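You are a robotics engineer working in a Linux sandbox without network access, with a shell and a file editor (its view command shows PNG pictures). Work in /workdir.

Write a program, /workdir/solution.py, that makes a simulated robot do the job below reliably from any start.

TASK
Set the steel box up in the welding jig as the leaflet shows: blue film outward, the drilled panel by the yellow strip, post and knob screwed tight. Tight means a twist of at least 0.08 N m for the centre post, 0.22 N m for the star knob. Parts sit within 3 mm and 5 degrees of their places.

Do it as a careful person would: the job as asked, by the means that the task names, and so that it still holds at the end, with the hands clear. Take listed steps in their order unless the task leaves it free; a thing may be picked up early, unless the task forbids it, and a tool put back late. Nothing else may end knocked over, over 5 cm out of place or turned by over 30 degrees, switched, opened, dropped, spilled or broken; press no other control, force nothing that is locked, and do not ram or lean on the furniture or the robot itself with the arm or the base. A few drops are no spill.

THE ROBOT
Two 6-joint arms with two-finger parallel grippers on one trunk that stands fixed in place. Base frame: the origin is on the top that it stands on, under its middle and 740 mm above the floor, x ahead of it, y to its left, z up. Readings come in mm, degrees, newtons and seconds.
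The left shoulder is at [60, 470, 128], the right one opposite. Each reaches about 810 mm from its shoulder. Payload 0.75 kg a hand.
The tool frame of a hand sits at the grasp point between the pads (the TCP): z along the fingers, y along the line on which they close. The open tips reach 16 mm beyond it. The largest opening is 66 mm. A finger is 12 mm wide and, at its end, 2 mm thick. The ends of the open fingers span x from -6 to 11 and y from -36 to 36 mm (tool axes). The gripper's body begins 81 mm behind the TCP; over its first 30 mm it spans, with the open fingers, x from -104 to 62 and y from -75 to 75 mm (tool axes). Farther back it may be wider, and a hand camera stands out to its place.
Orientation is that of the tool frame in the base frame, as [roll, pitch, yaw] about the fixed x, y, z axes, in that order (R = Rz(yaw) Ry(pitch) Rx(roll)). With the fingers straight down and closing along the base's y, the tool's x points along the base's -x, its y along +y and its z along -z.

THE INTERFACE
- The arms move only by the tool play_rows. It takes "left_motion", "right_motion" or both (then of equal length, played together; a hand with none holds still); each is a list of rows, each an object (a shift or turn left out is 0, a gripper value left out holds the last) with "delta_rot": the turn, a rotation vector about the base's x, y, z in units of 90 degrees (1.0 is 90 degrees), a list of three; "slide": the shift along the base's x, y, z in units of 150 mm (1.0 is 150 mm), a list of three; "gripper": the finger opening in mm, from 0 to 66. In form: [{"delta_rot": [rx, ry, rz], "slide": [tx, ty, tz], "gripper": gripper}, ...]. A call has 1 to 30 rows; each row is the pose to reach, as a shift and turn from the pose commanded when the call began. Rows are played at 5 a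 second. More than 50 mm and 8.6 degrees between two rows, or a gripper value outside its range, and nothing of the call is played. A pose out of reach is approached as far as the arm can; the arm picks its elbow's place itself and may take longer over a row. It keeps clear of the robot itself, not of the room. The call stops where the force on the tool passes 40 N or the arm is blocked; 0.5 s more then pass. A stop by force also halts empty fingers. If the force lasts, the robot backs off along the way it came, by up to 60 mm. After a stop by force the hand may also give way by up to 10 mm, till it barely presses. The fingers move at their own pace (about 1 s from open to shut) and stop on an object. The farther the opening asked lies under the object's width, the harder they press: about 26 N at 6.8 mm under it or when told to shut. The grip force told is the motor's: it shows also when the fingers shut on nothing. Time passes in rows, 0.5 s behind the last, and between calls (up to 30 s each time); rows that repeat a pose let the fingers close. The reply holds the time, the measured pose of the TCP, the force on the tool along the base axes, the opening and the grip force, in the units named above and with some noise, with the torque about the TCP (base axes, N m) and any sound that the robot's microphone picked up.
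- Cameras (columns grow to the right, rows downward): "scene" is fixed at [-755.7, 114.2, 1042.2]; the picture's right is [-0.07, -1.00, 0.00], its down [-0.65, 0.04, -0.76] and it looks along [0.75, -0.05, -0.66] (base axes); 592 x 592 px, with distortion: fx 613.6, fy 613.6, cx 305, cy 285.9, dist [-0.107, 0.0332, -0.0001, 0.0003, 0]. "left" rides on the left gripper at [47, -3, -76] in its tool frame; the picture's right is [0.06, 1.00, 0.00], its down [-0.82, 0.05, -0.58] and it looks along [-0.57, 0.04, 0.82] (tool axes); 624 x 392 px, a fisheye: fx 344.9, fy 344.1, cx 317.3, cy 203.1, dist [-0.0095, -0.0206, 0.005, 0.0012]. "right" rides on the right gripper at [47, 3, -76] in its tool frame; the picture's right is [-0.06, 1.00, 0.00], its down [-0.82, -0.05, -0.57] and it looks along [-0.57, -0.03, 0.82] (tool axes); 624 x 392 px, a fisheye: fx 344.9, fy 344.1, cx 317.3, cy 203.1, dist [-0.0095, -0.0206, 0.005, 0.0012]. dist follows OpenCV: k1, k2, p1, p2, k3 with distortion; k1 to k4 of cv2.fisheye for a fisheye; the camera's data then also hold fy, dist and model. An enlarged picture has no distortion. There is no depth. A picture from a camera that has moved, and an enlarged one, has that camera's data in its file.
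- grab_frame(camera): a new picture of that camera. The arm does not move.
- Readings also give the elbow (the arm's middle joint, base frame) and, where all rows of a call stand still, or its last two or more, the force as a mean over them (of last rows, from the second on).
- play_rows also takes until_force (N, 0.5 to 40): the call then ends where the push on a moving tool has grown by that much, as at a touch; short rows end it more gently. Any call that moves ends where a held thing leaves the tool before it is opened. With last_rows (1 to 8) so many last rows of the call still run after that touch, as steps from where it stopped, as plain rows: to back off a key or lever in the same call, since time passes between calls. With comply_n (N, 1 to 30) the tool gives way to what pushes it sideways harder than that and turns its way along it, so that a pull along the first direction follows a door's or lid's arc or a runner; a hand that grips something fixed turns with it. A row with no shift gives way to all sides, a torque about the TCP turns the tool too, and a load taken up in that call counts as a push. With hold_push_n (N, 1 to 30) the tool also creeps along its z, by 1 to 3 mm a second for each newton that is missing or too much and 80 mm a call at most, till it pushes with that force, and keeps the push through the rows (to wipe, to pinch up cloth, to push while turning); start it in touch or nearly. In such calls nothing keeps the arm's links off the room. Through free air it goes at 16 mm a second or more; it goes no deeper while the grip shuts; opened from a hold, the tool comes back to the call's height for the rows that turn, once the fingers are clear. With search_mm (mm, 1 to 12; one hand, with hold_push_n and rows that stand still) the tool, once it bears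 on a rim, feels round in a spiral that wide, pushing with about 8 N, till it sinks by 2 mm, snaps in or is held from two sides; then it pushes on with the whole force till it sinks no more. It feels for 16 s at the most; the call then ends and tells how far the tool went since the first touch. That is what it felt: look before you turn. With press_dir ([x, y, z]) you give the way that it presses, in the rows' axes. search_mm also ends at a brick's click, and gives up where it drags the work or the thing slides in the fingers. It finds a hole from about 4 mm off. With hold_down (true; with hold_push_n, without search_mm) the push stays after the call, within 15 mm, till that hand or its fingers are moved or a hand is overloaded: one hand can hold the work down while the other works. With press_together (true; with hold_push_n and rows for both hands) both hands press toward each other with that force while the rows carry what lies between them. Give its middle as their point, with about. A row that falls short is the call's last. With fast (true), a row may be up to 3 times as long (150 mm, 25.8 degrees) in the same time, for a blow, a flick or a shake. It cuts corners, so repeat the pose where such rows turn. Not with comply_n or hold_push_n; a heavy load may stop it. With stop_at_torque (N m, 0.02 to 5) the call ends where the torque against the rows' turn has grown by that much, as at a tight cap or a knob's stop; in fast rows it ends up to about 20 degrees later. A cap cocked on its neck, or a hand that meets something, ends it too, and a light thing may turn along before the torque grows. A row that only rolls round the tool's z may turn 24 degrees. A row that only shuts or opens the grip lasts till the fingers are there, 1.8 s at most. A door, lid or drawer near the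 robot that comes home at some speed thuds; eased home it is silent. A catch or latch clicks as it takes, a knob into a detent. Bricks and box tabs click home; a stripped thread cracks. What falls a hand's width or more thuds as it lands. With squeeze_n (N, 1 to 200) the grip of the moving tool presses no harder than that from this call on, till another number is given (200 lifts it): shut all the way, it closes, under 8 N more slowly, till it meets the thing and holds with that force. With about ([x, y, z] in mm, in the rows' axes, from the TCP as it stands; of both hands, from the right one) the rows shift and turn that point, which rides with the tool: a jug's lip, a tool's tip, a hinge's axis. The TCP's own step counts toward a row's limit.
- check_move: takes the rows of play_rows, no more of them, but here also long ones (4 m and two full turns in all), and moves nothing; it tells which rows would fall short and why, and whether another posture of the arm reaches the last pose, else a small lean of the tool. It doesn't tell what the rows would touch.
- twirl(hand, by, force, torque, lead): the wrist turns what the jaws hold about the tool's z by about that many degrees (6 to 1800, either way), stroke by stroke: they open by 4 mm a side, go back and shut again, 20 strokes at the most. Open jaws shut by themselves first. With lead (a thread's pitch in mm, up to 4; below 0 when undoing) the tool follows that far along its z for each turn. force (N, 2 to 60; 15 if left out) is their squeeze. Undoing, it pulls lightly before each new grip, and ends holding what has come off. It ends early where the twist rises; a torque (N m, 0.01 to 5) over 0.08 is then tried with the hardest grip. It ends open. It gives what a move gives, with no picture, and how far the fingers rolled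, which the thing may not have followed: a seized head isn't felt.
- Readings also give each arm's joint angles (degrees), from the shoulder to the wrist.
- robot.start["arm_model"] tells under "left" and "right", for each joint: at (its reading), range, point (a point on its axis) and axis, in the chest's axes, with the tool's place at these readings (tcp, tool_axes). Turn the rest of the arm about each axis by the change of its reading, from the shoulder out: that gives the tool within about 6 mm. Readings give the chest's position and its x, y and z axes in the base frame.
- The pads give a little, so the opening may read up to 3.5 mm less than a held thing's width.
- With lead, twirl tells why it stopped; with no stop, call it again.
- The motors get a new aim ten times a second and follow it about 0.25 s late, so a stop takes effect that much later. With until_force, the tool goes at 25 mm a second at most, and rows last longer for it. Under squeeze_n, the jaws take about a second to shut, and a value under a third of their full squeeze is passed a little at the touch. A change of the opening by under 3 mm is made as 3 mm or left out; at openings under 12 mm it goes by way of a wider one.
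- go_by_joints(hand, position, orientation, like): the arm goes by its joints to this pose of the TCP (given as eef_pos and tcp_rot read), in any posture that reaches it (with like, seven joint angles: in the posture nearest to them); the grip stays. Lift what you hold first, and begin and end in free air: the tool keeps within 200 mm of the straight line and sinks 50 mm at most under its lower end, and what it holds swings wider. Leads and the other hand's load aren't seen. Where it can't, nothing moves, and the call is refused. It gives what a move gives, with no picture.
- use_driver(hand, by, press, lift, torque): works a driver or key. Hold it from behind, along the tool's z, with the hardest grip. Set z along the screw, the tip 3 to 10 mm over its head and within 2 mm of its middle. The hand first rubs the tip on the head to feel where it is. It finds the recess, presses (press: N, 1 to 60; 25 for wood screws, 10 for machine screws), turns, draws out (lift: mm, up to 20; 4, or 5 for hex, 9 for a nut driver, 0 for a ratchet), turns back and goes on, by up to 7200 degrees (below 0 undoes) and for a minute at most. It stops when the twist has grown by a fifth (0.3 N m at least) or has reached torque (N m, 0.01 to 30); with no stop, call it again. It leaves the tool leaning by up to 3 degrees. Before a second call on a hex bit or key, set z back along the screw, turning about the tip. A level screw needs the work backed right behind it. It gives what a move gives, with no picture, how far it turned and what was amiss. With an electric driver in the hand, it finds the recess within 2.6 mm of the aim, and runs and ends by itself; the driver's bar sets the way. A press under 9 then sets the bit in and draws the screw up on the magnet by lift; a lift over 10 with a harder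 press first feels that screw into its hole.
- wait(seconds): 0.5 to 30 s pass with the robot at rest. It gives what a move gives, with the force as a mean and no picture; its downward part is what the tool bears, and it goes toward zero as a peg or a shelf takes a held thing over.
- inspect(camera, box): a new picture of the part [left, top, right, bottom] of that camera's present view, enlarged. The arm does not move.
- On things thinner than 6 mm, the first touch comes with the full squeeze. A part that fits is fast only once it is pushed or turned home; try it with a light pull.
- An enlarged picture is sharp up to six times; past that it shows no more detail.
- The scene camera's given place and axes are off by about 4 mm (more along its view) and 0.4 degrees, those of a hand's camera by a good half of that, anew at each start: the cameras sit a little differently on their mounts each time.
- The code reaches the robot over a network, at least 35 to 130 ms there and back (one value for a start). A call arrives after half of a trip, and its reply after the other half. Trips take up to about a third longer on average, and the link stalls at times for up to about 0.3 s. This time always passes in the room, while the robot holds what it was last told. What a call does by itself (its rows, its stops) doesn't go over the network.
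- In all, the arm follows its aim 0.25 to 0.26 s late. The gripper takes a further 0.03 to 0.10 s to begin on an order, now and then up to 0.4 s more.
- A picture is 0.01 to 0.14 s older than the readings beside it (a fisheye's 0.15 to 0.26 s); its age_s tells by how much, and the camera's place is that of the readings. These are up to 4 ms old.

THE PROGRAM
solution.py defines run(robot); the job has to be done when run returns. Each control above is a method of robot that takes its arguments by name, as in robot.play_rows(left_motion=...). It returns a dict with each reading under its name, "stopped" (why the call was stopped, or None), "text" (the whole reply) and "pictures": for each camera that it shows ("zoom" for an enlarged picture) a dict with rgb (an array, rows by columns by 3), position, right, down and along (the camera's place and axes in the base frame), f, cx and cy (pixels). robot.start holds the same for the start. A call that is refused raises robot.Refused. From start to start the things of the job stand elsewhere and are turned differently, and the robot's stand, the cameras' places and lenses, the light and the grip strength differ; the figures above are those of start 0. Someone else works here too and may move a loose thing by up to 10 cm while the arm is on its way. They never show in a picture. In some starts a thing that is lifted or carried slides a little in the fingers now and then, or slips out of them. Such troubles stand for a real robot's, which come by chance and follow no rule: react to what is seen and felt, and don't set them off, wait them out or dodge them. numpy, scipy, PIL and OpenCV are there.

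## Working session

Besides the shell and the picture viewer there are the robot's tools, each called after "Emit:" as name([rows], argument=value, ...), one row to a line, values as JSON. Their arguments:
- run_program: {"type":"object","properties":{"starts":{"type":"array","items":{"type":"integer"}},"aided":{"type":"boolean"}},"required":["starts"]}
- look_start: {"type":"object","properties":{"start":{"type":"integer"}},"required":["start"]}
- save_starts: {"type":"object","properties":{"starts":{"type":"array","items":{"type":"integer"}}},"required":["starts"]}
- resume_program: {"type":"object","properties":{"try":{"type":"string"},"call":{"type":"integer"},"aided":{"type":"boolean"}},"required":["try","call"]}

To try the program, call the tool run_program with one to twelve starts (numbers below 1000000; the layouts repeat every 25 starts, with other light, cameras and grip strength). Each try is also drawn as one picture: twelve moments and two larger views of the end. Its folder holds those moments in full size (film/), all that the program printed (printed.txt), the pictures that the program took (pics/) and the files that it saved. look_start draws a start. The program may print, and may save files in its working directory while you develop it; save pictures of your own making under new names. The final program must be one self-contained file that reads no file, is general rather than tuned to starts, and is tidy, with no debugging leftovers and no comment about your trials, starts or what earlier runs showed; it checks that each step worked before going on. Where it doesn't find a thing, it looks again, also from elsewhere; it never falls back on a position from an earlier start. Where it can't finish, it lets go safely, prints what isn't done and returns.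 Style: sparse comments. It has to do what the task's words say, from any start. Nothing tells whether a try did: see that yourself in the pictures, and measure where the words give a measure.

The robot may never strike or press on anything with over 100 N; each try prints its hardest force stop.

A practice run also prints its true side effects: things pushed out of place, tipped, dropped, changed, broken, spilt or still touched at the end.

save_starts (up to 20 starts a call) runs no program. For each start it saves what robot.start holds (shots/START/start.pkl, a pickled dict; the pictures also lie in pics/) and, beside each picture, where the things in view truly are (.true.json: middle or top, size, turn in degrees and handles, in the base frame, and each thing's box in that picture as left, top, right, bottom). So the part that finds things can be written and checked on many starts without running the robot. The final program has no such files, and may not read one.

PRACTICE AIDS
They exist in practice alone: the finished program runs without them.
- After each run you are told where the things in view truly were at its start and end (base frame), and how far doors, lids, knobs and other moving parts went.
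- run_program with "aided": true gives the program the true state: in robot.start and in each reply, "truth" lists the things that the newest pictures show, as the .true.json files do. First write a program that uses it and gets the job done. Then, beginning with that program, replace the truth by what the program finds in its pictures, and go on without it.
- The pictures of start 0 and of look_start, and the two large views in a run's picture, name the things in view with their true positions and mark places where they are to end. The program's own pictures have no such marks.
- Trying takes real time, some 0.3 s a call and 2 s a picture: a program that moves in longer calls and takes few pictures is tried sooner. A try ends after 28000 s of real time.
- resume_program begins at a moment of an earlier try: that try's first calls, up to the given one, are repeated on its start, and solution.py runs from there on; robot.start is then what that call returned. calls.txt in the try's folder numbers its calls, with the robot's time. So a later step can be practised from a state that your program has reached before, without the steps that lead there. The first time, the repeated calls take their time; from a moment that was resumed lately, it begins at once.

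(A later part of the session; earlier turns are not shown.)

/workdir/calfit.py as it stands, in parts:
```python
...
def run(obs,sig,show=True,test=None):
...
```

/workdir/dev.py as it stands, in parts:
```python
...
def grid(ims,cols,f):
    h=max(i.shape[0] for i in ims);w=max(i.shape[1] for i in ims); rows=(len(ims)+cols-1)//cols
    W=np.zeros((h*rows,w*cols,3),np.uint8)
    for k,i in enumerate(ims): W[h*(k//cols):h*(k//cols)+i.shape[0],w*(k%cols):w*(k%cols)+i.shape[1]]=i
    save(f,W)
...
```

View /workdir/start0/pics/000_scene.png

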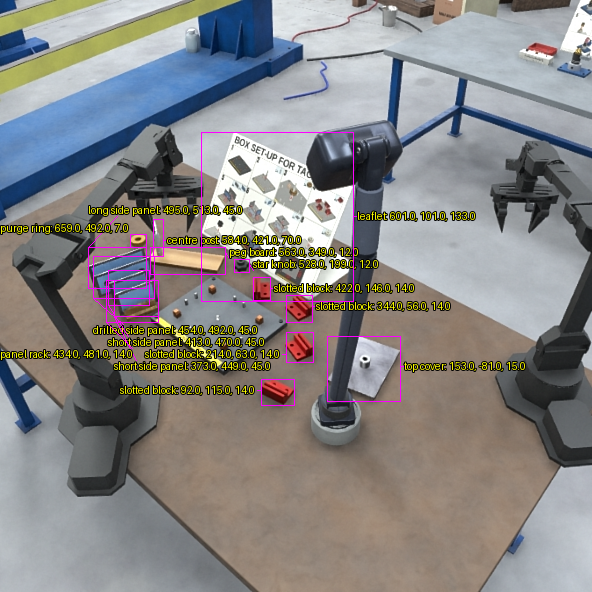

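```bash
cd /workdir; cat tab.py; python3 tab.py; python3 -c "
import json;d=json.load(open('shots/0/pics/000_scene.true.json'));print(json.dumps(d)[:3500])"
```

```text
import json,pickle,numpy as np,glob
for s in range(20):
    st=pickle.load(open(f'shots/{s}/start.pkl','rb'))
    T={}
    for c in('scene','left','right'):
        for t in json.load(open(f'shots/{s}/pics/000_{c}.true.json'))['things']:
            T[(t['name'],tuple(t['centre']))]=t
    print('==',s,'L',st['left_eef_pos'],st['left_tcp_rot'],'R',st['right_eef_pos'],'cam',st['pictures']['scene']['position'],st['pictures']['scene']['f'],st['pictures']['scene']['rgb'].shape, st['arm_model']['left']['point'][0],st['chest position'])
    print('  ', '; '.join(f"{t['name'][:7]} {int(t['centre'][0])},{int(t['centre'][1])},{int(t['centre'][2])} y{int(t['yaw'])}"+(f" T{t['tilt']}" if t['tilt'] else '') for k,t in sorted(T.items())))
== 0 L [307.6, 321.9, 300.6] [179.5, -1.0, -180.0] R [394.9, -469.3, 201.8] cam [-755.7  114.2 1042.2] 613.6 (592, 592, 3) [60.0, 470.0, -48.0] [-0.1, 0.0, 128.0]
   centre  584,421,70 y-106; drilled 454,492,45 y-62; leaflet 601,101,133 y-137; long si 495,513,45 y-62; panel r 434,481,14 y-152; peg boa 563,349,12 y-106; purge r 659,492,7 y42; short s 373,449,45 y-62; short s 413,470,45 y-62; slotted 92,115,14 y55; slotted 214,63,14 y-154; slotted 344,56,14 y-148; slotted 422,146,14 y-1; star kn 528,199,12 y160 T180; thrust  778,344,5 y162; top cov 153,-81,15 y-31
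== 1 L [320.4, 493.7, 283.1] [179.9, -1.0, -180.0] R [395.2, -469.9, 202.4] cam [-375.8  172.2  944.6] 597.2 (592, 592, 3) [60.0, 470.0, -48.0] [-0.0, 0.1, 127.9]
   centre  696,479,70 y-139; drilled 518,503,45 y-38; long si 547,539,45 y-38; panel r 504,484,14 y-128; peg boa 639,430,12 y-139; purge r 668,338,7 y56; short s 462,430,45 y-38; short s 490,466,45 y-38; slotted 86,54,14 y-88; slotted 187,156,14 y118; slotted 357,157,14 y110; slotted 457,232,14 y146; star kn 538,365,15 y174 T54; thrust  707,671,5 y132; top cov 254,-26,15 y135
== 2 L [304.0, 395.4, 260.8] [179.6, -1.0, 180.0] R [394.9, -470.2, 202.2] cam [-532.3  144.7  761.3] 459.3 (592, 592, 3) [60.0, 470.0, -48.0] [-0.1, 0.0, 128.2]
   centre  636,364,70 y-133; drilled 471,532,45 y-51; long si 507,561,45 y-51; panel r 453,517,14 y-141; peg boa 585,309,12 y-133; purge r 597,296,19 y17; short s 399,474,45 y-51; short s 435,503,45 y-51; slotted 143,144,14 y154; slotted 143,330,14 y-62; slotted 256,4,14 y-145; slotted 350,53,14 y105; star kn 517,197,12 y18; thrust  706,468,5 y83; top cov 151,-164,15 y131
== 3 L [301.4, 377.3, 248.8] [179.6, -0.9, 179.9] R [395.0, -469.4, 202.0] cam [461.9 914.5 952.9] 534.3 (592, 592, 3) [60.0, 470.0, -48.0] [0.0, 0.1, 128.0]
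   centre  647,306,70 y-137; drilled 451,522,45 y-13; long si 462,566,45 y-13; panel r 446,499,14 y-103; peg boa 592,255,12 y-137; purge r 619,539,7 y156; short s 431,432,45 y-13; short s 441,477,45 y-13; slotted 45,168,14 y-44; slotted 98,278,14 y-42; slotted 109,-14,14 y42; slotted 330,13,14 y176; star kn 489,210,16 y136 T57; thrust  453,154,5 y62; top cov 38,-165,15 y126
== 4 L [387.2, 459.5, 253.2] [179.9, -1.2, -180.0] R [287.2, -7.1, 217.6] cam [-819.2   56.2  852.7] 631.5 (592, 592, 3) [60.0, 470.0, -48.0] [0.0, 0.2, 128.0]
   centre  624,491,70 y-108; drilled 436,515,45 y-15; leaflet 567,30,133 y-136; long si 448,559,45 y-15; panel r 430,492,14 y-105; peg boa 601,420,12 y-108; purge r 477,160,7 y-47; short s 413,426,45 y-15; short s 425,470,45 y-15; slotted 91,268,14 y-124; slotted 132,108,14 y-178; slotted 287,27,14 y46; slotted 415,94,14 y-9; star kn 544,265,12 y148; thrust  707,299,5 y-58; top cov 239,-116,15 y153
== 5 L [346.6, 462.6, 324.6] [179.9, -1.0, 179.9] R [394.5, -470.0, 202.3] cam [ 502.2  890.6 1048.3] 579.0 (592, 592, 3) [60.0, 470.0, -48.0] [0.1, -0.1, 127.9]
   centre  617,426,70 y-146; drilled 428,522,45 y-60; long si 467,545,45 y-60; panel r 408,510,14 y-150; peg boa 555,384,12 y-146; purge r 506,348,19 y-161; short s 348,476,45 y-60; short s 388,499,45 y-60; slotted -19,141,14 y-122; slotted 116,93,14 y-173; slotted 203,406,14 y-89; slotted 301,34,14 y32; star kn 672,286,12 y169; thrust  675,471,5 y-16; top cov 220,-129,15 y164
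== 6 L [376.5, 406.9, 267.8] [179.8, -1.1, 179.9] R [287.3, 7.1, 219.1] cam [-1245.   -184.   1184.4] 728.9 (592, 592, 3) [60.0, 470.0, -48.0] [-0.2, -0.0, 128.1]
   centre  625,359,70 y-148; drilled 422,399,45 y-38; leaflet 521,-5,133 y-133; long si 451,435,45 y-38; panel r 408,380,14 y-128; peg boa 561,320,12 y-148; purge r 733,383,7 y-113; short s 366,326,45 y-38; short s 394,362,45 y-38; slotted 0,231,14 y-45; slotted 66,64,14 y-60; slotted 134,-9,14 y-112; slotted 318,20,14 y129; star kn 453,203,12 y14; thrust  490,551,5 y-117; top cov 135,-196,15 y78
== 7 L [278.4, 313.0, 323.5] [179.5, -0.8, 179.8] R [394.4, -469.0, 201.9] cam [ 550.2 1047.5  905. ] 571.6 (592, 592, 3) [60.0, 470.0, -48.0] [0.0, -0.0, 128.0]
   centre  629,428,70 y-145; drilled 429,510,45 y-35; leaflet 495,36,133 y-131; long si 455,548,45 y-35; panel r 415,491,14 y-125; peg boa 567,386,12 y-145; purge r 462,380,7 y41; short s 376,434,45 y-35; short s 402,472,45 y-35; slotted 0,188,14 y63; slotted 124,119,14 y-98; slotted 201,82,14 y44; slotted 257,29,14 y71; star kn 663,279,12 y-124; thrust  686,494,5 y6; top cov 215,-154,15 y80
== 8 L [286.4, 446.2, 323.9] [179.9, -0.9, -179.9] R [394.8, -470.5, 202.0] cam [ 506.8 1500.2  923.4] 728.9 (592, 592, 3) [60.0, 470.0, -48.0] [0.1, -0.1, 127.9]
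   centre  624,472,70 y-158; drilled 419,539,45 y-46; long si 452,571,45 y-46; panel r 402,523,14 y-136; peg boa 555,444,12 y-158; purge r 454,156,7 y145; short s 352,475,45 y-46; short s 385,507,45 y-46; slotted 81,80,14 y-74; slotted 87,219,14 y34; slotted 196,28,14 y174; slotted 200,377,14 y-157; star kn 474,370,16 y124 T57; thrust  611,647,5 y130; top cov 123,-99,15 y-41
== 9 L [329.1, 346.1, 301.3] [179.5, -0.9, 179.9] R [394.4, -469.6, 202.0] cam [ 601.2 1079.2  695.8] 601.7 (592, 592, 3) [60.0, 470.0, -48.0] [0.1, -0.1, 127.9]
   centre  717,458,70 y-138; drilled 485,537,45 y-54; leaflet 572,41,133 y-135; long si 522,564,45 y-54; panel r 467,524,14 y-144; peg boa 661,408,12 y-138; purge r 502,204,7 y30; short s 411,483,45 y-54; short s 448,510,45 y-54; slotted 109,-6,14 y-64; slotted 127,302,14 y-102; slotted 131,147,14 y-120; slotted 344,15,14 y-156; star kn 532,289,12 y-135; thrust  738,320,5 y-77; top cov 169,-145,15 y-110
== 10 L [326.0, 463.9, 291.6] [179.9, -0.9, 180.0] R [394.7, -470.2, 202.4] cam [-550.6  -21.3 1288.1] 522.5 (592, 592, 3) [60.0, 470.0, -48.0] [-0.2, -0.2, 127.9]
   centre  626,411,70 y-151; drilled 439,519,45 y-48; long si 473,549,45 y-48; panel r 421,504,14 y-138; peg boa 560,374,12 y-151; purge r 706,315,7 y18; short s 370,458,45 y-48; short s 404,488,45 y-48; slotted 69,210,14 y13; slotted 90,65,14 y49; slotted 201,1,14 y142; slotted 272,41,14 y-33; star kn 472,338,24 y-165; thrust  521,610,5 y76; top cov 144,-175,15 y5
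== 11 L [324.8, 419.9, 306.8] [179.7, -1.0, -179.9] R [287.1, -2.6, 217.9] cam [ 754.2 1353.1  973.3] 728.9 (592, 592, 3) [60.0, 470.0, -48.0] [0.1, -0.0, 128.0]
   centre  678,468,70 y-133; drilled 526,539,45 y-38; leaflet 540,9,133 y-137; long si 555,576,45 y-38; panel r 512,521,14 y-128; peg boa 627,413,12 y-133; purge r 755,519,7 y163; short s 469,467,45 y-38; short s 498,503,45 y-38; slotted 80,206,14 y-29; slotted 159,70,14 y-97; slotted 289,-1,14 y-117; slotted 404,124,14 y86; star kn 481,302,12 y90; thrust  761,294,5 y109; top cov 201,-185,15 y136
== 12 L [348.3, 469.1, 324.1] [179.9, -1.1, 179.7] R [394.7, -469.8, 201.8] cam [-1138.2    12.   1219.7] 651.1 (592, 592, 3) [60.0, 470.0, -48.0] [0.0, -0.1, 127.9]
   centre  684,458,70 y-163; drilled 438,542,45 y-41; long si 468,577,45 y-41; panel r 423,525,14 y-131; peg boa 612,436,12 y-163; purge r 467,316,7 y141; short s 377,473,45 y-41; short s 407,507,45 y-41; slotted 88,291,14 y-76; slotted 137,131,14 y-161; slotted 284,20,14 y-66; slotted 361,73,14 y-148; star kn 515,428,24 y0; thrust  421,398,5 y-126; top cov 225,-180,15 y113
== 13 L [293.3, 372.7, 272.6] [179.6, -0.8, 179.9] R [394.8, -468.7, 202.6] cam [ 487.8 1161.4  719.6] 561.0 (592, 592, 3) [60.0, 470.0, -48.0] [0.1, 0.0, 128.0]
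   centre  623,441,70 y-117; drilled 437,459,45 y-61; long si 478,481,45 y-61; panel r 417,447,14 y-151; peg boa 589,374,12 y-117; purge r 675,505,7 y-162; short s 357,414,45 y-61; short s 397,436,45 y-61; slotted 105,16,14 y-142; slotted 170,363,14 y162; slotted 227,-29,14 y-148; slotted 402,96,14 y139; star kn 643,270,12 y120; thrust  518,213,5 y-8; top cov 164,-167,15 y-73
== 14 L [308.2, 441.2, 255.6] [179.8, -1.0, -179.9] R [394.7, -469.8, 201.8] cam [-1113.9  -292.2  1154.3] 728.9 (592, 592, 3) [60.0, 470.0, -48.0] [0.1, 0.2, 128.1]
   centre  721,456,70 y-107; drilled 556,481,45 y-48; long si 590,512,45 y-48; panel r 539,466,14 y-138; purge r 518,297,7 y7; short s 488,420,45 y-48; short s 522,451,45 y-48; slotted 92,177,14 y32; slotted 104,86,14 y16; slotted 224,49,14 y-84; slotted 382,70,14 y18; star kn 756,289,12 y72 T180; thrust  391,501,5 y-149; top cov 238,-186,15 y-31
== 15 L [331.8, 334.1, 271.9] [179.4, -1.0, 180.0] R [286.5, 6.1, 217.3] cam [-480.1  224.8  848.8] 600.9 (592, 592, 3) [60.0, 470.0, -48.0] [0.1, 0.0, 128.1]
   centre  735,419,70 y-151; drilled 503,448,45 y-30; leaflet 552,7,133 y-135; long si 526,488,45 y-30; panel r 492,429,14 y-120; peg boa 669,383,12 y-151; purge r 743,483,7 y102; short s 457,369,45 y-30; short s 480,409,45 y-30; slotted 47,140,14 y110; slotted 80,251,14 y75; slotted 325,14,14 y-179; slotted 413,126,14 y-41; star kn 558,230,12 y-78; thrust  529,285,5 y143; top cov 218,-127,15 y-88
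== 16 L [297.1, 451.5, 264.5] [179.9, -0.9, 180.0] R [394.4, -469.3, 201.8] cam [ 551.5 1099.9  783.7] 523.9 (592, 592, 3) [60.0, 470.0, -48.0] [0.0, -0.1, 128.1]
   centre  602,445,70 y-126; drilled 475,572,45 y-37; long si 502,608,45 y-37; panel r 461,553,14 y-127; peg boa 558,384,12 y-126; purge r 513,271,13 y127 T19; short s 420,498,45 y-37; short s 447,535,45 y-37; slotted 36,238,14 y-102; slotted 113,161,14 y100; slotted 241,81,14 y0; slotted 396,188,14 y123; star kn 459,313,15 y23 T7; thrust  727,433,5 y-26; top cov 166,-172,15 y-67
== 17 L [283.7, 347.0, 346.3] [179.5, -0.9, -180.0] R [394.5, -469.6, 202.0] cam [-457.   160.6  870.6] 474.7 (592, 592, 3) [60.0, 470.0, -48.0] [0.1, 0.1, 128.0]
   centre  656,429,70 y-127; drilled 477,472,45 y-31; long si 500,512,45 y-31; panel r 465,453,14 y-121; purge r 663,273,7 y-152; short s 429,393,45 y-31; short s 453,433,45 y-31; slotted 95,178,14 y-44; slotted 115,14,14 y-58; slotted 202,78,14 y-41; slotted 251,17,14 y-115; star kn 516,247,12 y86; thrust  780,228,5 y59; top cov 278,-169,15 y-25
== 18 L [342.0, 368.3, 310.7] [179.6, -1.0, -180.0] R [395.0, -469.5, 202.6] cam [ 388.3  791.7 1022.1] 549.3 (592, 592, 3) [60.0, 470.0, -48.0] [-0.1, -0.1, 128.1]
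   centre  724,435,70 y-108; drilled 491,461,45 y-57; long si 530,486,45 y-57; panel r 472,449,14 y-147; purge r 671,315,19 y51; short s 414,411,45 y-57; short s 453,436,45 y-57; slotted 111,313,14 y-59; slotted 137,156,14 y-151; slotted 192,84,14 y73; slotted 271,27,14 y-57; star kn 549,299,12 y-19; thrust  637,517,5 y-125; top cov 198,-181,15 y-105
== 19 L [332.6, 412.2, 291.9] [179.7, -1.0, -179.9] R [394.7, -469.4, 201.8] cam [ 722.1 1081.9  752. ] 561.5 (592, 592, 3) [60.0, 470.0, -48.0] [0.1, 0.2, 128.1]
   centre  660,475,70 y-127; drilled 499,518,45 y-29; long si 522,558,45 y-29; panel r 488,498,14 y-119; peg boa 614,415,12 y-127; purge r 506,303,7 y-171; short s 454,438,45 y-29; short s 477,478,45 y-29; slotted 31,265,14 y-152; slotted 76,187,14 y132; slotted 273,1,14 y-95; slotted 383,93,14 y16; star kn 658,262,12 y-128; thrust  706,336,5 y157; top cov 161,-81,15 y-37
{"time_s": 0.0, "things": [{"name": "slotted block", "centre": [422.0, 146.0, 14.0], "size": [56.0, 41.0, 28.0], "yaw": -1.0, "tilt": 0, "foot_top_z": [0.0, 28.0], "box": [253, 277, 270, 300]}, {"name": "drilled side panel", "centre": [454.0, 492.0, 45.0], "size": [150.0, 2.0, 70.0], "yaw": -62.0, "tilt": 0, "foot_top_z": [10.0, 80.0], "box": [93, 256, 154, 298]}, {"name": "slotted block", "centre": [344.0, 56.0, 14.0], "size": [56.0, 41.0, 28.0], "yaw": -148.0, "tilt": 0, "foot_top_z": [0.0, 28.0], "box": [286, 295, 312, 322]}, {"name": "short side panel", "centre": [413.0, 470.0, 45.0], "size": [100.0, 2.0, 70.0], "yaw": -62.0, "tilt": 0, "foot_top_z": [10.0, 80.0], "box": [108, 270, 149, 305]}, {"name": "slotted block", "centre": [92.0, 115.0, 14.0], "size": [56.0, 41.0, 28.0], "yaw": 55.0, "tilt": 0, "foot_top_z": [0.0, 28.0], "box": [261, 379, 294, 405]}, {"name": "long side panel", "centre":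 [495.0, 513.0, 45.0], "size": [150.0, 2.0, 70.0], "yaw": -62.0, "tilt": 0, "foot_top_z": [10.0, 80.0], "box": [88, 247, 146, 288]}, {"name": "slotted block", "centre": [214.0, 63.0, 14.0], "size": [56.0, 41.0, 28.0], "yaw": -154.0, "tilt": 0, "foot_top_z": [0.0, 28.0], "box": [286, 332, 313, 362]}, {"name": "short side panel", "centre": [373.0, 449.0, 45.0], "size": [100.0, 2.0, 70.0], "yaw": -62.0, "tilt": 0, "foot_top_z": [10.0, 80.0], "box": [114, 280, 158, 316]}, {"name": "purge ring", "centre": [659.0, 492.0, 7.0], "size": [42.0, 42.0, 14.0], "yaw": 42.0, "tilt": 0, "foot_top_z": [0.0, 14.0], "box": [130, 234, 146, 247]}, {"name": "top cover", "centre": [153.0, -81.0, 15.0], "size": [154.0, 111.0, 30.0], "yaw": -31.0, "tilt": 0, "foot_top_z": [0.0, 30.0], "box": [327, 336, 400, 401]}, {"name": "thrust washer", "centre": [778.0, 344.0, 5.0], "size": [30.0, 30.0, 10.0], "yaw": 162.0, "tilt": 0, "foot_top_z": [0.0, 10.0]}, {"name": "centre post", "centre": [584.0, 421.0, 70.0], "size": [16.0, 16.0, 116.0], "yaw": -106.0, "tilt": 0, "foot_top_z": [12.0, 129.0], "box": [153, 219, 163, 256]}, {"name": "star knob", "centre": [528.0, 199.0, 12.0], "size": [40.0, 36.0, 24.0], "yaw": 160.0, "tilt": 180, "foot_top_z": [0.0, 24.0], "box": [234, 259, 249, 272]}, {"name": "panel rack", "centre": [434.0, 481.0, 14.0], "size": [180.0, 80.0, 28.0], "yaw": -152.0, "tilt": 0, "foot_top_z": [0.0, 28.0], "box": [106, 280, 158, 322]}, {"name": "peg board", "centre": [563.0, 349.0, 12.0], "size": [200.0, 64.0, 23.0], "yaw": -106.0, "tilt": 0, "foot_top_z": [0.0, 23.0], "box": [150, 247, 225, 274]}, {"name": "leaflet", "centre": [601.0, 101.0, 133.0], "size": [420.0, 193.0, 265.0], "yaw": -137.0, "tilt": 0, "foot_top_z": [0.0, 265.0], "box": [201, 132, 353, 301]}]}
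```

```bash
cd /workdir; for d in runs/*; do echo $d $(ls $d/pics/*.png | wc -l); done; ls runs/002_start0/pics runs/003_start1/pics runs/004_start1/pics | grep png | tr '\n' ' '; cat mont.py
```

```text
runs/002_start0 11
runs/003_start1 16
runs/004_start1 21
runs/005_start1 60
runs/005_start2 60
runs/005_start5 60
runs/005_start7 60
runs/006_start0 11
runs/006_start9 11
000_left.png 000_right.png 000_scene.png 001_zoom.png 002_zoom.png 003_zoom.png 004_zoom.png 005_zoom.png 006_zoom.png 007_zoom.png 008_zoom.png 000_left.png 000_right.png 000_scene.png 001_zoom.png 002_zoom.png 003_zoom.png 004_zoom.png 005_zoom.png 006_zoom.png 007_zoom.png 008_zoom.png 009_zoom.png 010_zoom.png 011_zoom.png 012_zoom.png 013_zoom.png 000_left.png 000_right.png 000_scene.png 002_left.png 004_left.png 007_left.png 009_left.png 012_left.png 014_left.png 017_left.png 019_left.png 021_left.png 023_left.png 026_left.png 028_left.png 030_left.png 084_left.png 085_zoom.png 087_left.png 090_left.png 092_left.png import sys
from PIL import Image, ImageDraw
def mont(files,out,cols=3,scale=1.0,label=True):
    ims=[Image.open(f).convert('RGB') for f in files]
    w=int(max(i.width for i in ims)*scale);h=int(max(i.height for i in ims)*scale)
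    rows=(len(ims)+cols-1)//cols
    W=Image.new('RGB',(w*cols,h*rows))
    for k,i in enumerate(ims):
        j=i.resize((int(i.width*scale),int(i.height*scale)),Image.LANCZOS) if scale!=1 else i
        if label: ImageDraw.Draw(j).text((3,3),'/'.join(files[k].split('/')[-3:]).replace('pics/',''),fill=(255,255,0))
        W.paste(j,(w*(k%cols),h*(k//cols)))
    W.save(out)
if __name__=='__main__':
    mont(sys.argv[4:],sys.argv[1],int(sys.argv[2]),float(sys.argv[3]))
```

```bash
cd /workdir; rm jigobs.pkl; python3 mont.py /tmp/a.png 3 0.9 runs/004_start1/pics/0{02,04,07,09,12,14,17,19,21,23,26,28}_left.png; python3 mont.py /tmp/b.png 4 0.6 runs/003_start1/pics/0{01,02,03,04,05,06,07,08,09,10,11,12}_zoom.png
```

```text
(no output)
```

View /tmp/a.png

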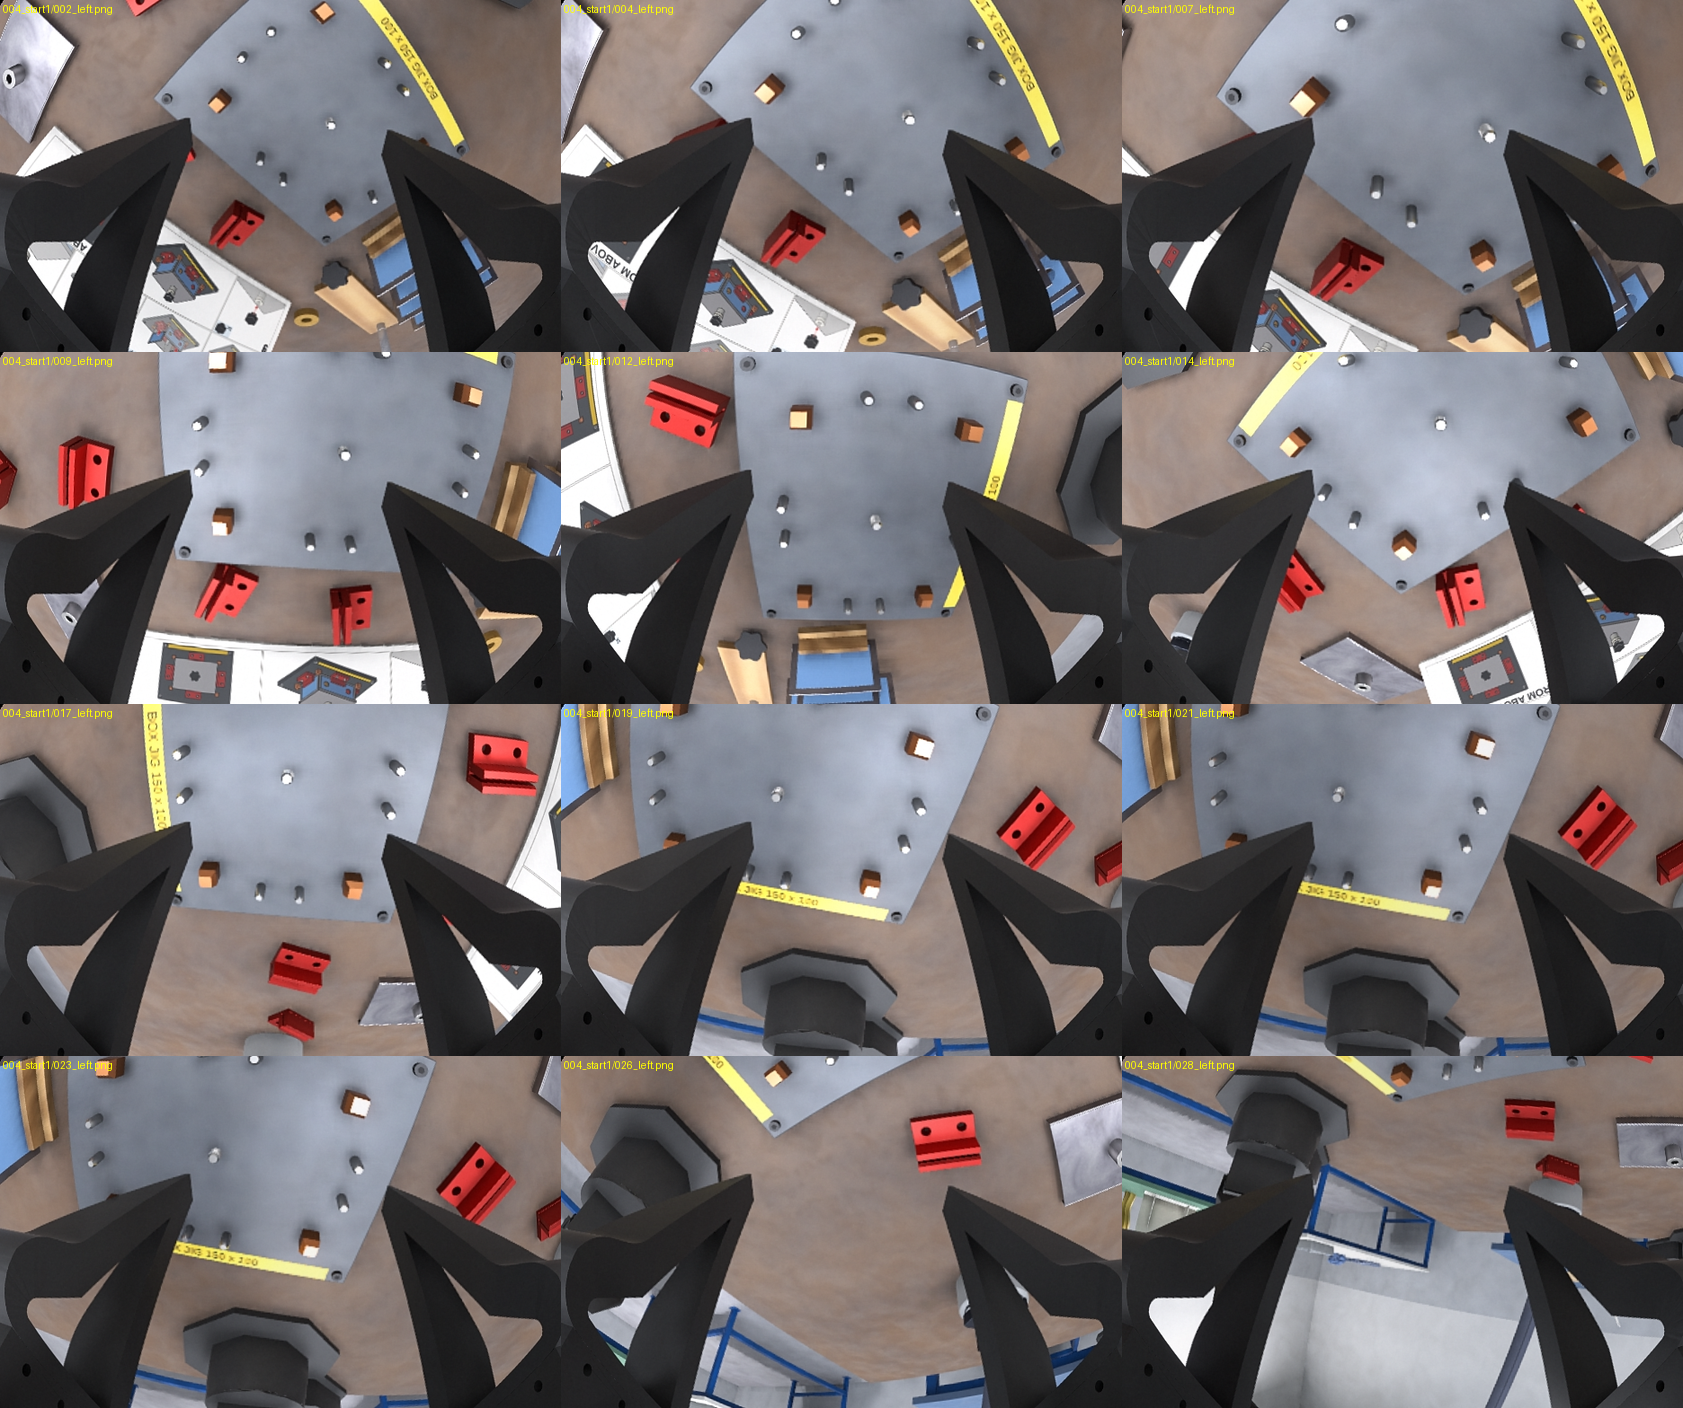

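View /tmp/b.png

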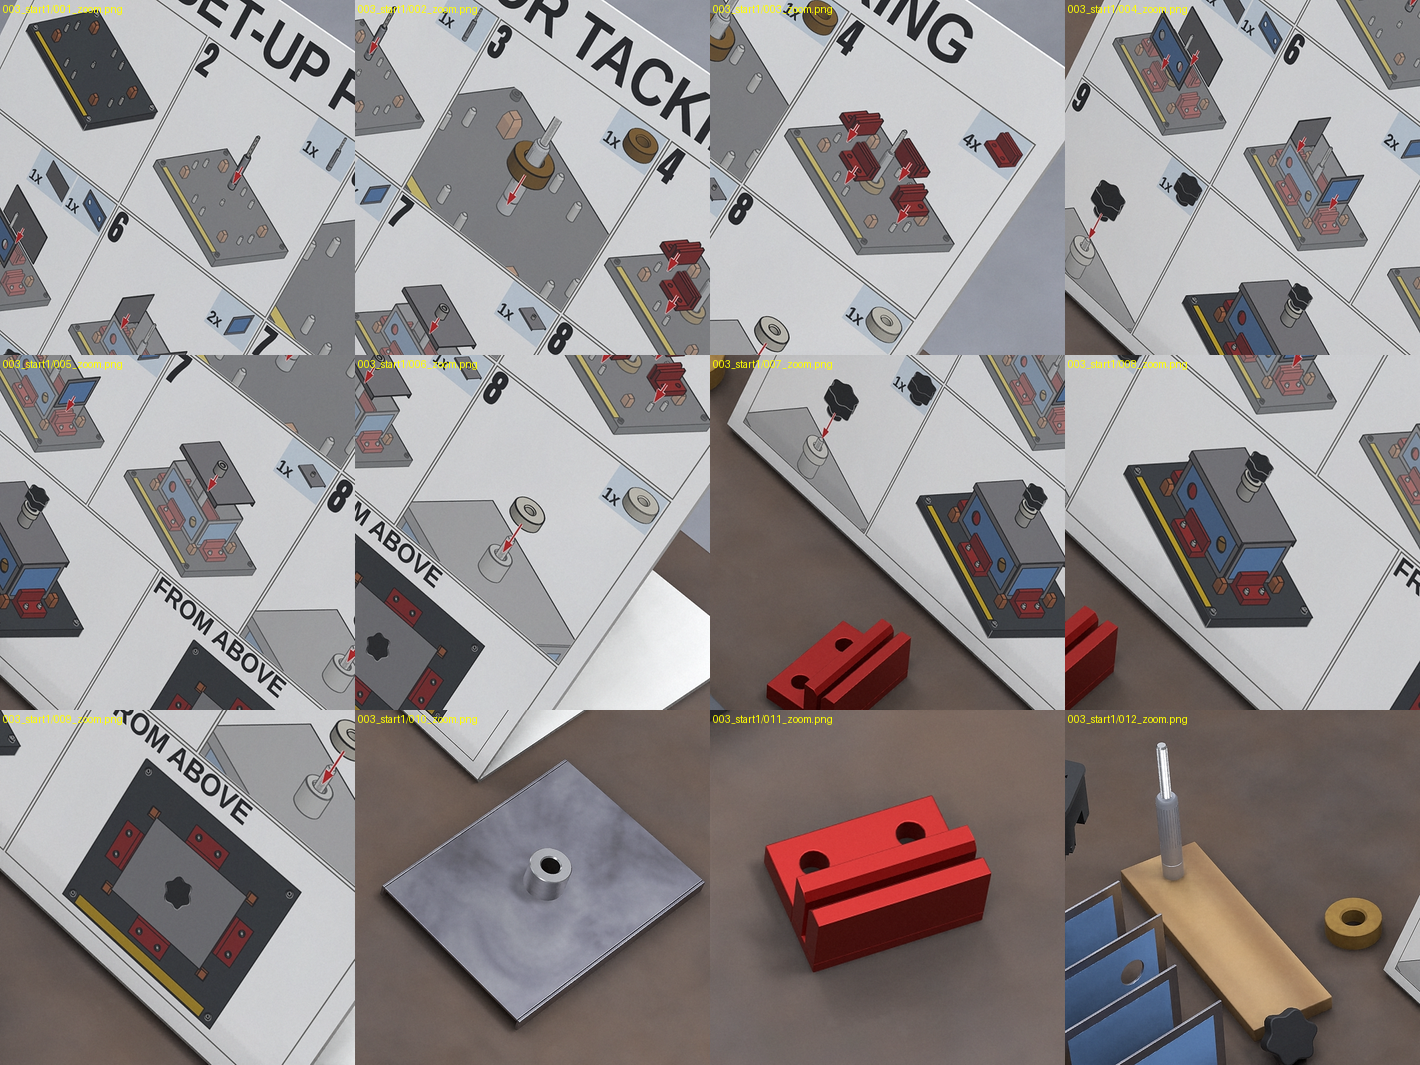

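```bash
cd /workdir; cat t2.py; cat t1.py; python3 - <<'E'
from calfit import *
O=pickle.load(open('jigobs2.pkl','rb'))
print(type(O), {k:len(v) for k,v in O.items()})
for s,obs in O.items():
    obs=[o for o in obs if o[2]>0.8]
    print(s,len(obs))
    run(obs,dict(off=[.5,.5,.5,3,3,3],tw=0.3,sag=[.1,.1,.2,1,1,.1],cam=[3,3,3,.3,.3,.3],jig=[20,20,5]))
L=pickle.load(open('runs/005_start1/log.pkl','rb'))
print([(e['tag'],e['pic']['rgb'].shape[:2]) for e in L if e['kind']=='shot' and e['tag'].startswith('g')])
print([np.round(e['q']).astype(int).tolist() for e in L if e['kind']=='shot' and not e['tag'].startswith('g')])
E
```

```text
from dev import *
P0=dict(xa=5,xb=-4.8,z=15.8,y0=0.0,ux=4.6,uy=19,bx=-8,by=3.2,oy=1.0)
def fingers(p,g):
    s=Shape(1.0)
    for k in (1,-1):
        f=lambda x,y,z:(x,k*(g/2+p['y0']+y),z)
        s.line(f(p['xa']-.5,0,p['z']),f(p['xb']+.5,0,p['z']),-Z)
        a=vec(p['xa'],p['oy'],p['z']); b=a+vec(p['ux'],p['uy'],-36); s.line(f(*(a+(b-a)*.05)),f(*(a+(b-a)*.6)),-Z)
        a=vec(p['xb'],0,p['z']); b=a+vec(p['bx'],p['by'],-36); s.line(f(*(a+(b-a)*.05)),f(*(a+(b-a)*.6)),-Z)
    return s
def start(v,sh,T):
    c=max(((best_shift(v,sh,shifted(T,T[:3,2]*dz),14*v.f[0]/345,blur=round(v.f[0]/345)),dz) for dz in (-3,-1.5,0,1.5,3)),key=lambda t:t[0][0])
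    b=c[0]; T=shifted(T,T[:3,2]*c[1]); d=norm(apply(T,Z*16)-v.T[:3,3]); T=shifted(T,v.T[:3,:3]@(v.rays(b[2])-v.rays(b[1]))*d)
    return refine([v],sh,T,(5,5,5,.01,.01,.01),(4,3,2))
D=[]
for s in range(20):
    st=pickle.load(open(f'shots/{s}/start.pkl','rb')); v=View(st['pictures']['left'])
    T=pose(st['left_eef_pos'],Rotation.from_euler('xyz',st['left_tcp_rot'],degrees=True).as_matrix())
    f=start(v,fingers(P0,66),T); D.append(deviation(f.T,T)[:3]); print(s,D[-1],round(f.share,2),(inv(f.T)@v.T)[:3,3])
print(np.mean(D,0),np.std(D,0))
obs={}
for s in (1,2,5,7):
    L=pickle.load(open(f'runs/005_start{s}/log.pkl','rb'))
    for e in L:
        if e['kind']=='shot' and e['tag'][:1]=='g' and e['tag'] not in('g0','gz0'):
            v=View(e['pic']); g=e['r']['left_opening']; f=start(v,fingers(P0,g),e['T']); print(s,e['tag'],g,deviation(f.T,e['T'])[:3],round(f.share,2))
            if e['tag'][:2]=='gz': obs.setdefault(round(g),[]).append([v,f.T])
for g in (66,35):
  bundle(lambda p:fingers(p,g),P0,obs[g],['xb','ux','uy','bx','by','oy'],3,sigma=(5,5,5,.01,.01,.01))
from dev import *
def pnp(v,P,uv,T0):
    f=lambda x:(v.project(apply(pose(T0[:3,3]+x[:3],rz(x[3])@T0[:3,:3]),P))-uv).ravel()
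    r=least_squares(f,np.zeros(4)); x=r.x; print('pnp',x,np.abs(r.fun).max()); return pose(T0[:3,3]+x[:3],rz(x[3])@T0[:3,:3])
def hit(v,T,uv,ax,val):
    M=inv(T)@v.T; d=v.rays(np.array(uv,float))@M[:3,:3].T; return M[:3,3]+d*((val-M[ax,3])/d[:,ax:ax+1])
v=View(loadpic('runs/003_start1/pics/011_zoom.png')); o=vec(592,0)
# block frame: flange toward +y
T=pnp(v,np.array([(-28,-20.5,28),(28,-20.5,28),(-28,-20.5,0),(28,-20.5,0),(-28,20.5,0)]),np.array([(773,362),(1060,273),(765,436),(1046,349),(681,254)])-o,pose((187,156,0),rz(-62)))
print(hit(v,T,np.array([(683,226),(736,278),(750,305),(760,335),(749,377),(764,427),(727,348),(748,335)])-o,0,-28))
print(hit(v,T,np.array([(962,142),(1021,192),(1035,219),(1046,246),(1035,246),(991,199)])-o,0,28))
print(hit(v,T,np.array([(765,254),(926,204),(741,256),(790,252),(902,206),(951,203)])-o,2,10))
v=View(loadpic('runs/003_start1/pics/010_zoom.png'))
T=pnp(v,np.array([(-77,-55.5,8),(77,-55.5,8),(77,55.5,8),(-77,55.5,8)]),np.array([(270,521),(583,288),(351,84),(46,296)]),pose((254,-26,0),rz(-45)))
print(hit(v,T,np.array([(270,532),(273,516),(44,305),(49,298)]),0,-77))
print(hit(v,T,np.array([(325,258),(290,258),(361,258),(305,260),(345,260),(309,260),(341,260)]),2,30))
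M=inv(T)@v.T; print(M[:3,3])
print(hit(v,T,np.array([(317,317),(281,288),(355,292)]),2,8))
v=View(loadpic('runs/003_start1/pics/012_zoom.png')); o=vec(0,592)
c=v.on_plane(vec(180,864)-o,12); T=pose((c[0],c[1],0),rz(heading(c-v.T[:3,3])))
print(c,hit(v,T,np.array([(162,652),(152,655),(171,655),(169,735),(158,735),(180,735),(151,745),(188,745),(162,851),(197,851),(163,864),(198,864)])-o,0,0))
c=v.on_plane(vec(481,937)-o,14); T=pose((c[0],c[1],0),rz(heading(c-v.T[:3,3])))
print(c,hit(v,T,np.array([(433,938),(529,938),(458,937),(504,937),(462,939),(501,939)])-o,2,14))
<class 'dict'> {1: 57, 2: 57, 5: 57, 7: 57}
1 57
cost 214.7 rms [0.24 0.26 0.27 0.08 0.13 0.04]
   off [ 0.01 -0.15  0.37 -0.37  1.1   0.17]
   sag [ 0.    0.03  0.09  0.84  0.74 -0.  ]
   tw [ 0.05 -0.09  0.07  0.    0.02 -0.02 -0.1   0.16  0.11 -0.    0.06  0.01]
   cam [ 1.57 -0.86  2.6   0.36 -0.19  0.  ]
   jig [-12.92   5.01  -0.1 ]
2 57
cost 226.7 rms [0.3  0.28 0.85 0.22 0.31 0.15]
   off [-0.06 -0.01  0.33  1.58 -2.37 -1.6 ]
   sag [0.   0.06 0.04 0.96 0.79 0.  ]
   tw [ 0.2  -0.37 -0.09 -0.02  0.05  0.05  0.02  0.14 -0.04  0.02  0.06 -0.02]
   cam [-0.47  0.51  5.32 -0.03 -0.16 -0.02]
   jig [16.22  2.    1.21]
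5 56
cost 164.0 rms [0.21 0.17 0.36 0.16 0.14 0.12]
   off [-0.12 -0.07  0.03  4.17 -0.35 -3.56]
   sag [ 0.    0.05  0.11  0.6   0.42 -0.  ]
   tw [ 0.37 -0.03  0.11 -0.04 -0.28 -0.19 -0.16 -0.02 -0.    0.04 -0.27 -0.  ]
   cam [ 1.13  0.44  2.36  0.02 -0.06 -0.04]
   jig [16.48 20.97  2.52]
7 56
cost 170.0 rms [0.27 0.22 0.28 0.1  0.09 0.04]
   off [ 0.02 -0.18  0.11 -3.27  0.93 -4.44]
   sag [0.   0.05 0.07 0.73 0.46 0.01]
   tw [-0.33  0.16  0.05  0.01 -0.1  -0.02 -0.01 -0.1  -0.04 -0.03  0.08  0.01]
   cam [ 3.21 -0.89  0.22 -0.08 -0.07 -0.04]
   jig [-21.67  -8.53   5.15]
[('g66', (392, 624)), ('gz66', (624, 624)), ('g50', (392, 624)), ('gz50', (624, 624)), ('g35', (392, 624)), ('gz35', (624, 624)), ('g20', (392, 624)), ('gz20', (624, 624)), ('g10', (392, 624)), ('gz10', (624, 624)), ('g0', (392, 624)), ('gz0', (624, 624))]
[[-41, 0, 102, 0, 78, -41], [-39, 8, 110, 0, 62, -39], [-38, -1, 105, 0, 77, 7], [-38, 7, 111, 0, 62, 7], [-35, 1, 103, 0, 78, 55], [-38, 7, 110, 0, 62, 52], [-34, 4, 99, -1, 79, 101], [-38, 7, 110, -1, 63, 98], [-36, 7, 97, -1, 79, 144], [-38, 8, 109, -1, 64, 142], [-38, 8, 95, 0, 80, 163], [-38, 8, 110, 0, 64, 162], [-43, 3, 100, 1, 79, -88], [-39, 8, 109, 1, 63, -84], [-41, 7, 97, 0, 79, -131], [-39, 8, 110, 0, 63, -129], [-40, 8, 96, 0, 79, -160], [-39, 8, 109, 0, 64, -159], [-41, -12, 120, 2, 53, -43], [-34, -35, 139, -6, 36, 9], [-48, 0, 108, 16, 75, -12], [-28, 0, 107, -15, 76, 16], [-38, 7, 100, 0, 85, 2], [-35, -19, 108, 0, 91, 5], [0, 19, 81, 0, 82, -164], [-73, 37, 50, -3, 86, -163], [-38, 2, 111, 0, 67, 7], [-39, 7, 110, 0, 64, 6], [-39, 7, 110, 0, 64, 6], [-38, 7, 110, 0, 64, 6], [-36, 14, 109, 0, 57, 10], [-36, 16, 110, 0, 54, 10], [-35, 17, 110, 0, 52, 10], [-35, 18, 111, 0, 51, 10], [-35, 18, 111, 0, 51, 10], [-35, 18, 111, 0, 51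, 10], [-35, 18, 111, 0, 51, 10], [-36, 18, 111, 0, 51, 10], [-36, 18, 111, 0, 51, 10], [-36, 18, 111, 0, 51, 10], [-36, 18, 111, 0, 51, 10], [-36, 18, 111, 0, 51, 10], [-36, 18, 111, 0, 51, 10], [-35, 18, 111, 0, 52, 10], [-35, 17, 110, 0, 54, 10]]
```

```bash
cd /workdir; python3 - <<'E'
from dev import *
ims=[]
for s in (1,7):
    L=pickle.load(open(f'runs/005_start{s}/log.pkl','rb'))
    for e in L:
        if e['kind']=='shot' and e['tag'] in('gz66','gz35','gz0'):
            im=e['pic']['rgb']; ims.append((255*(im/255.)**0.5).astype(np.uint8)); print(e['pic']['f'],e['r']['left_opening'],e['pic'].get('age_s'))
grid(ims,3,'/tmp/a.png')
E
```

```text
682.3 66.0 0.239
682.3 35.0 0.244
682.3 0.0 0.231
682.3 65.9 0.193
682.3 35.0 0.181
682.3 0.0 0.195
```

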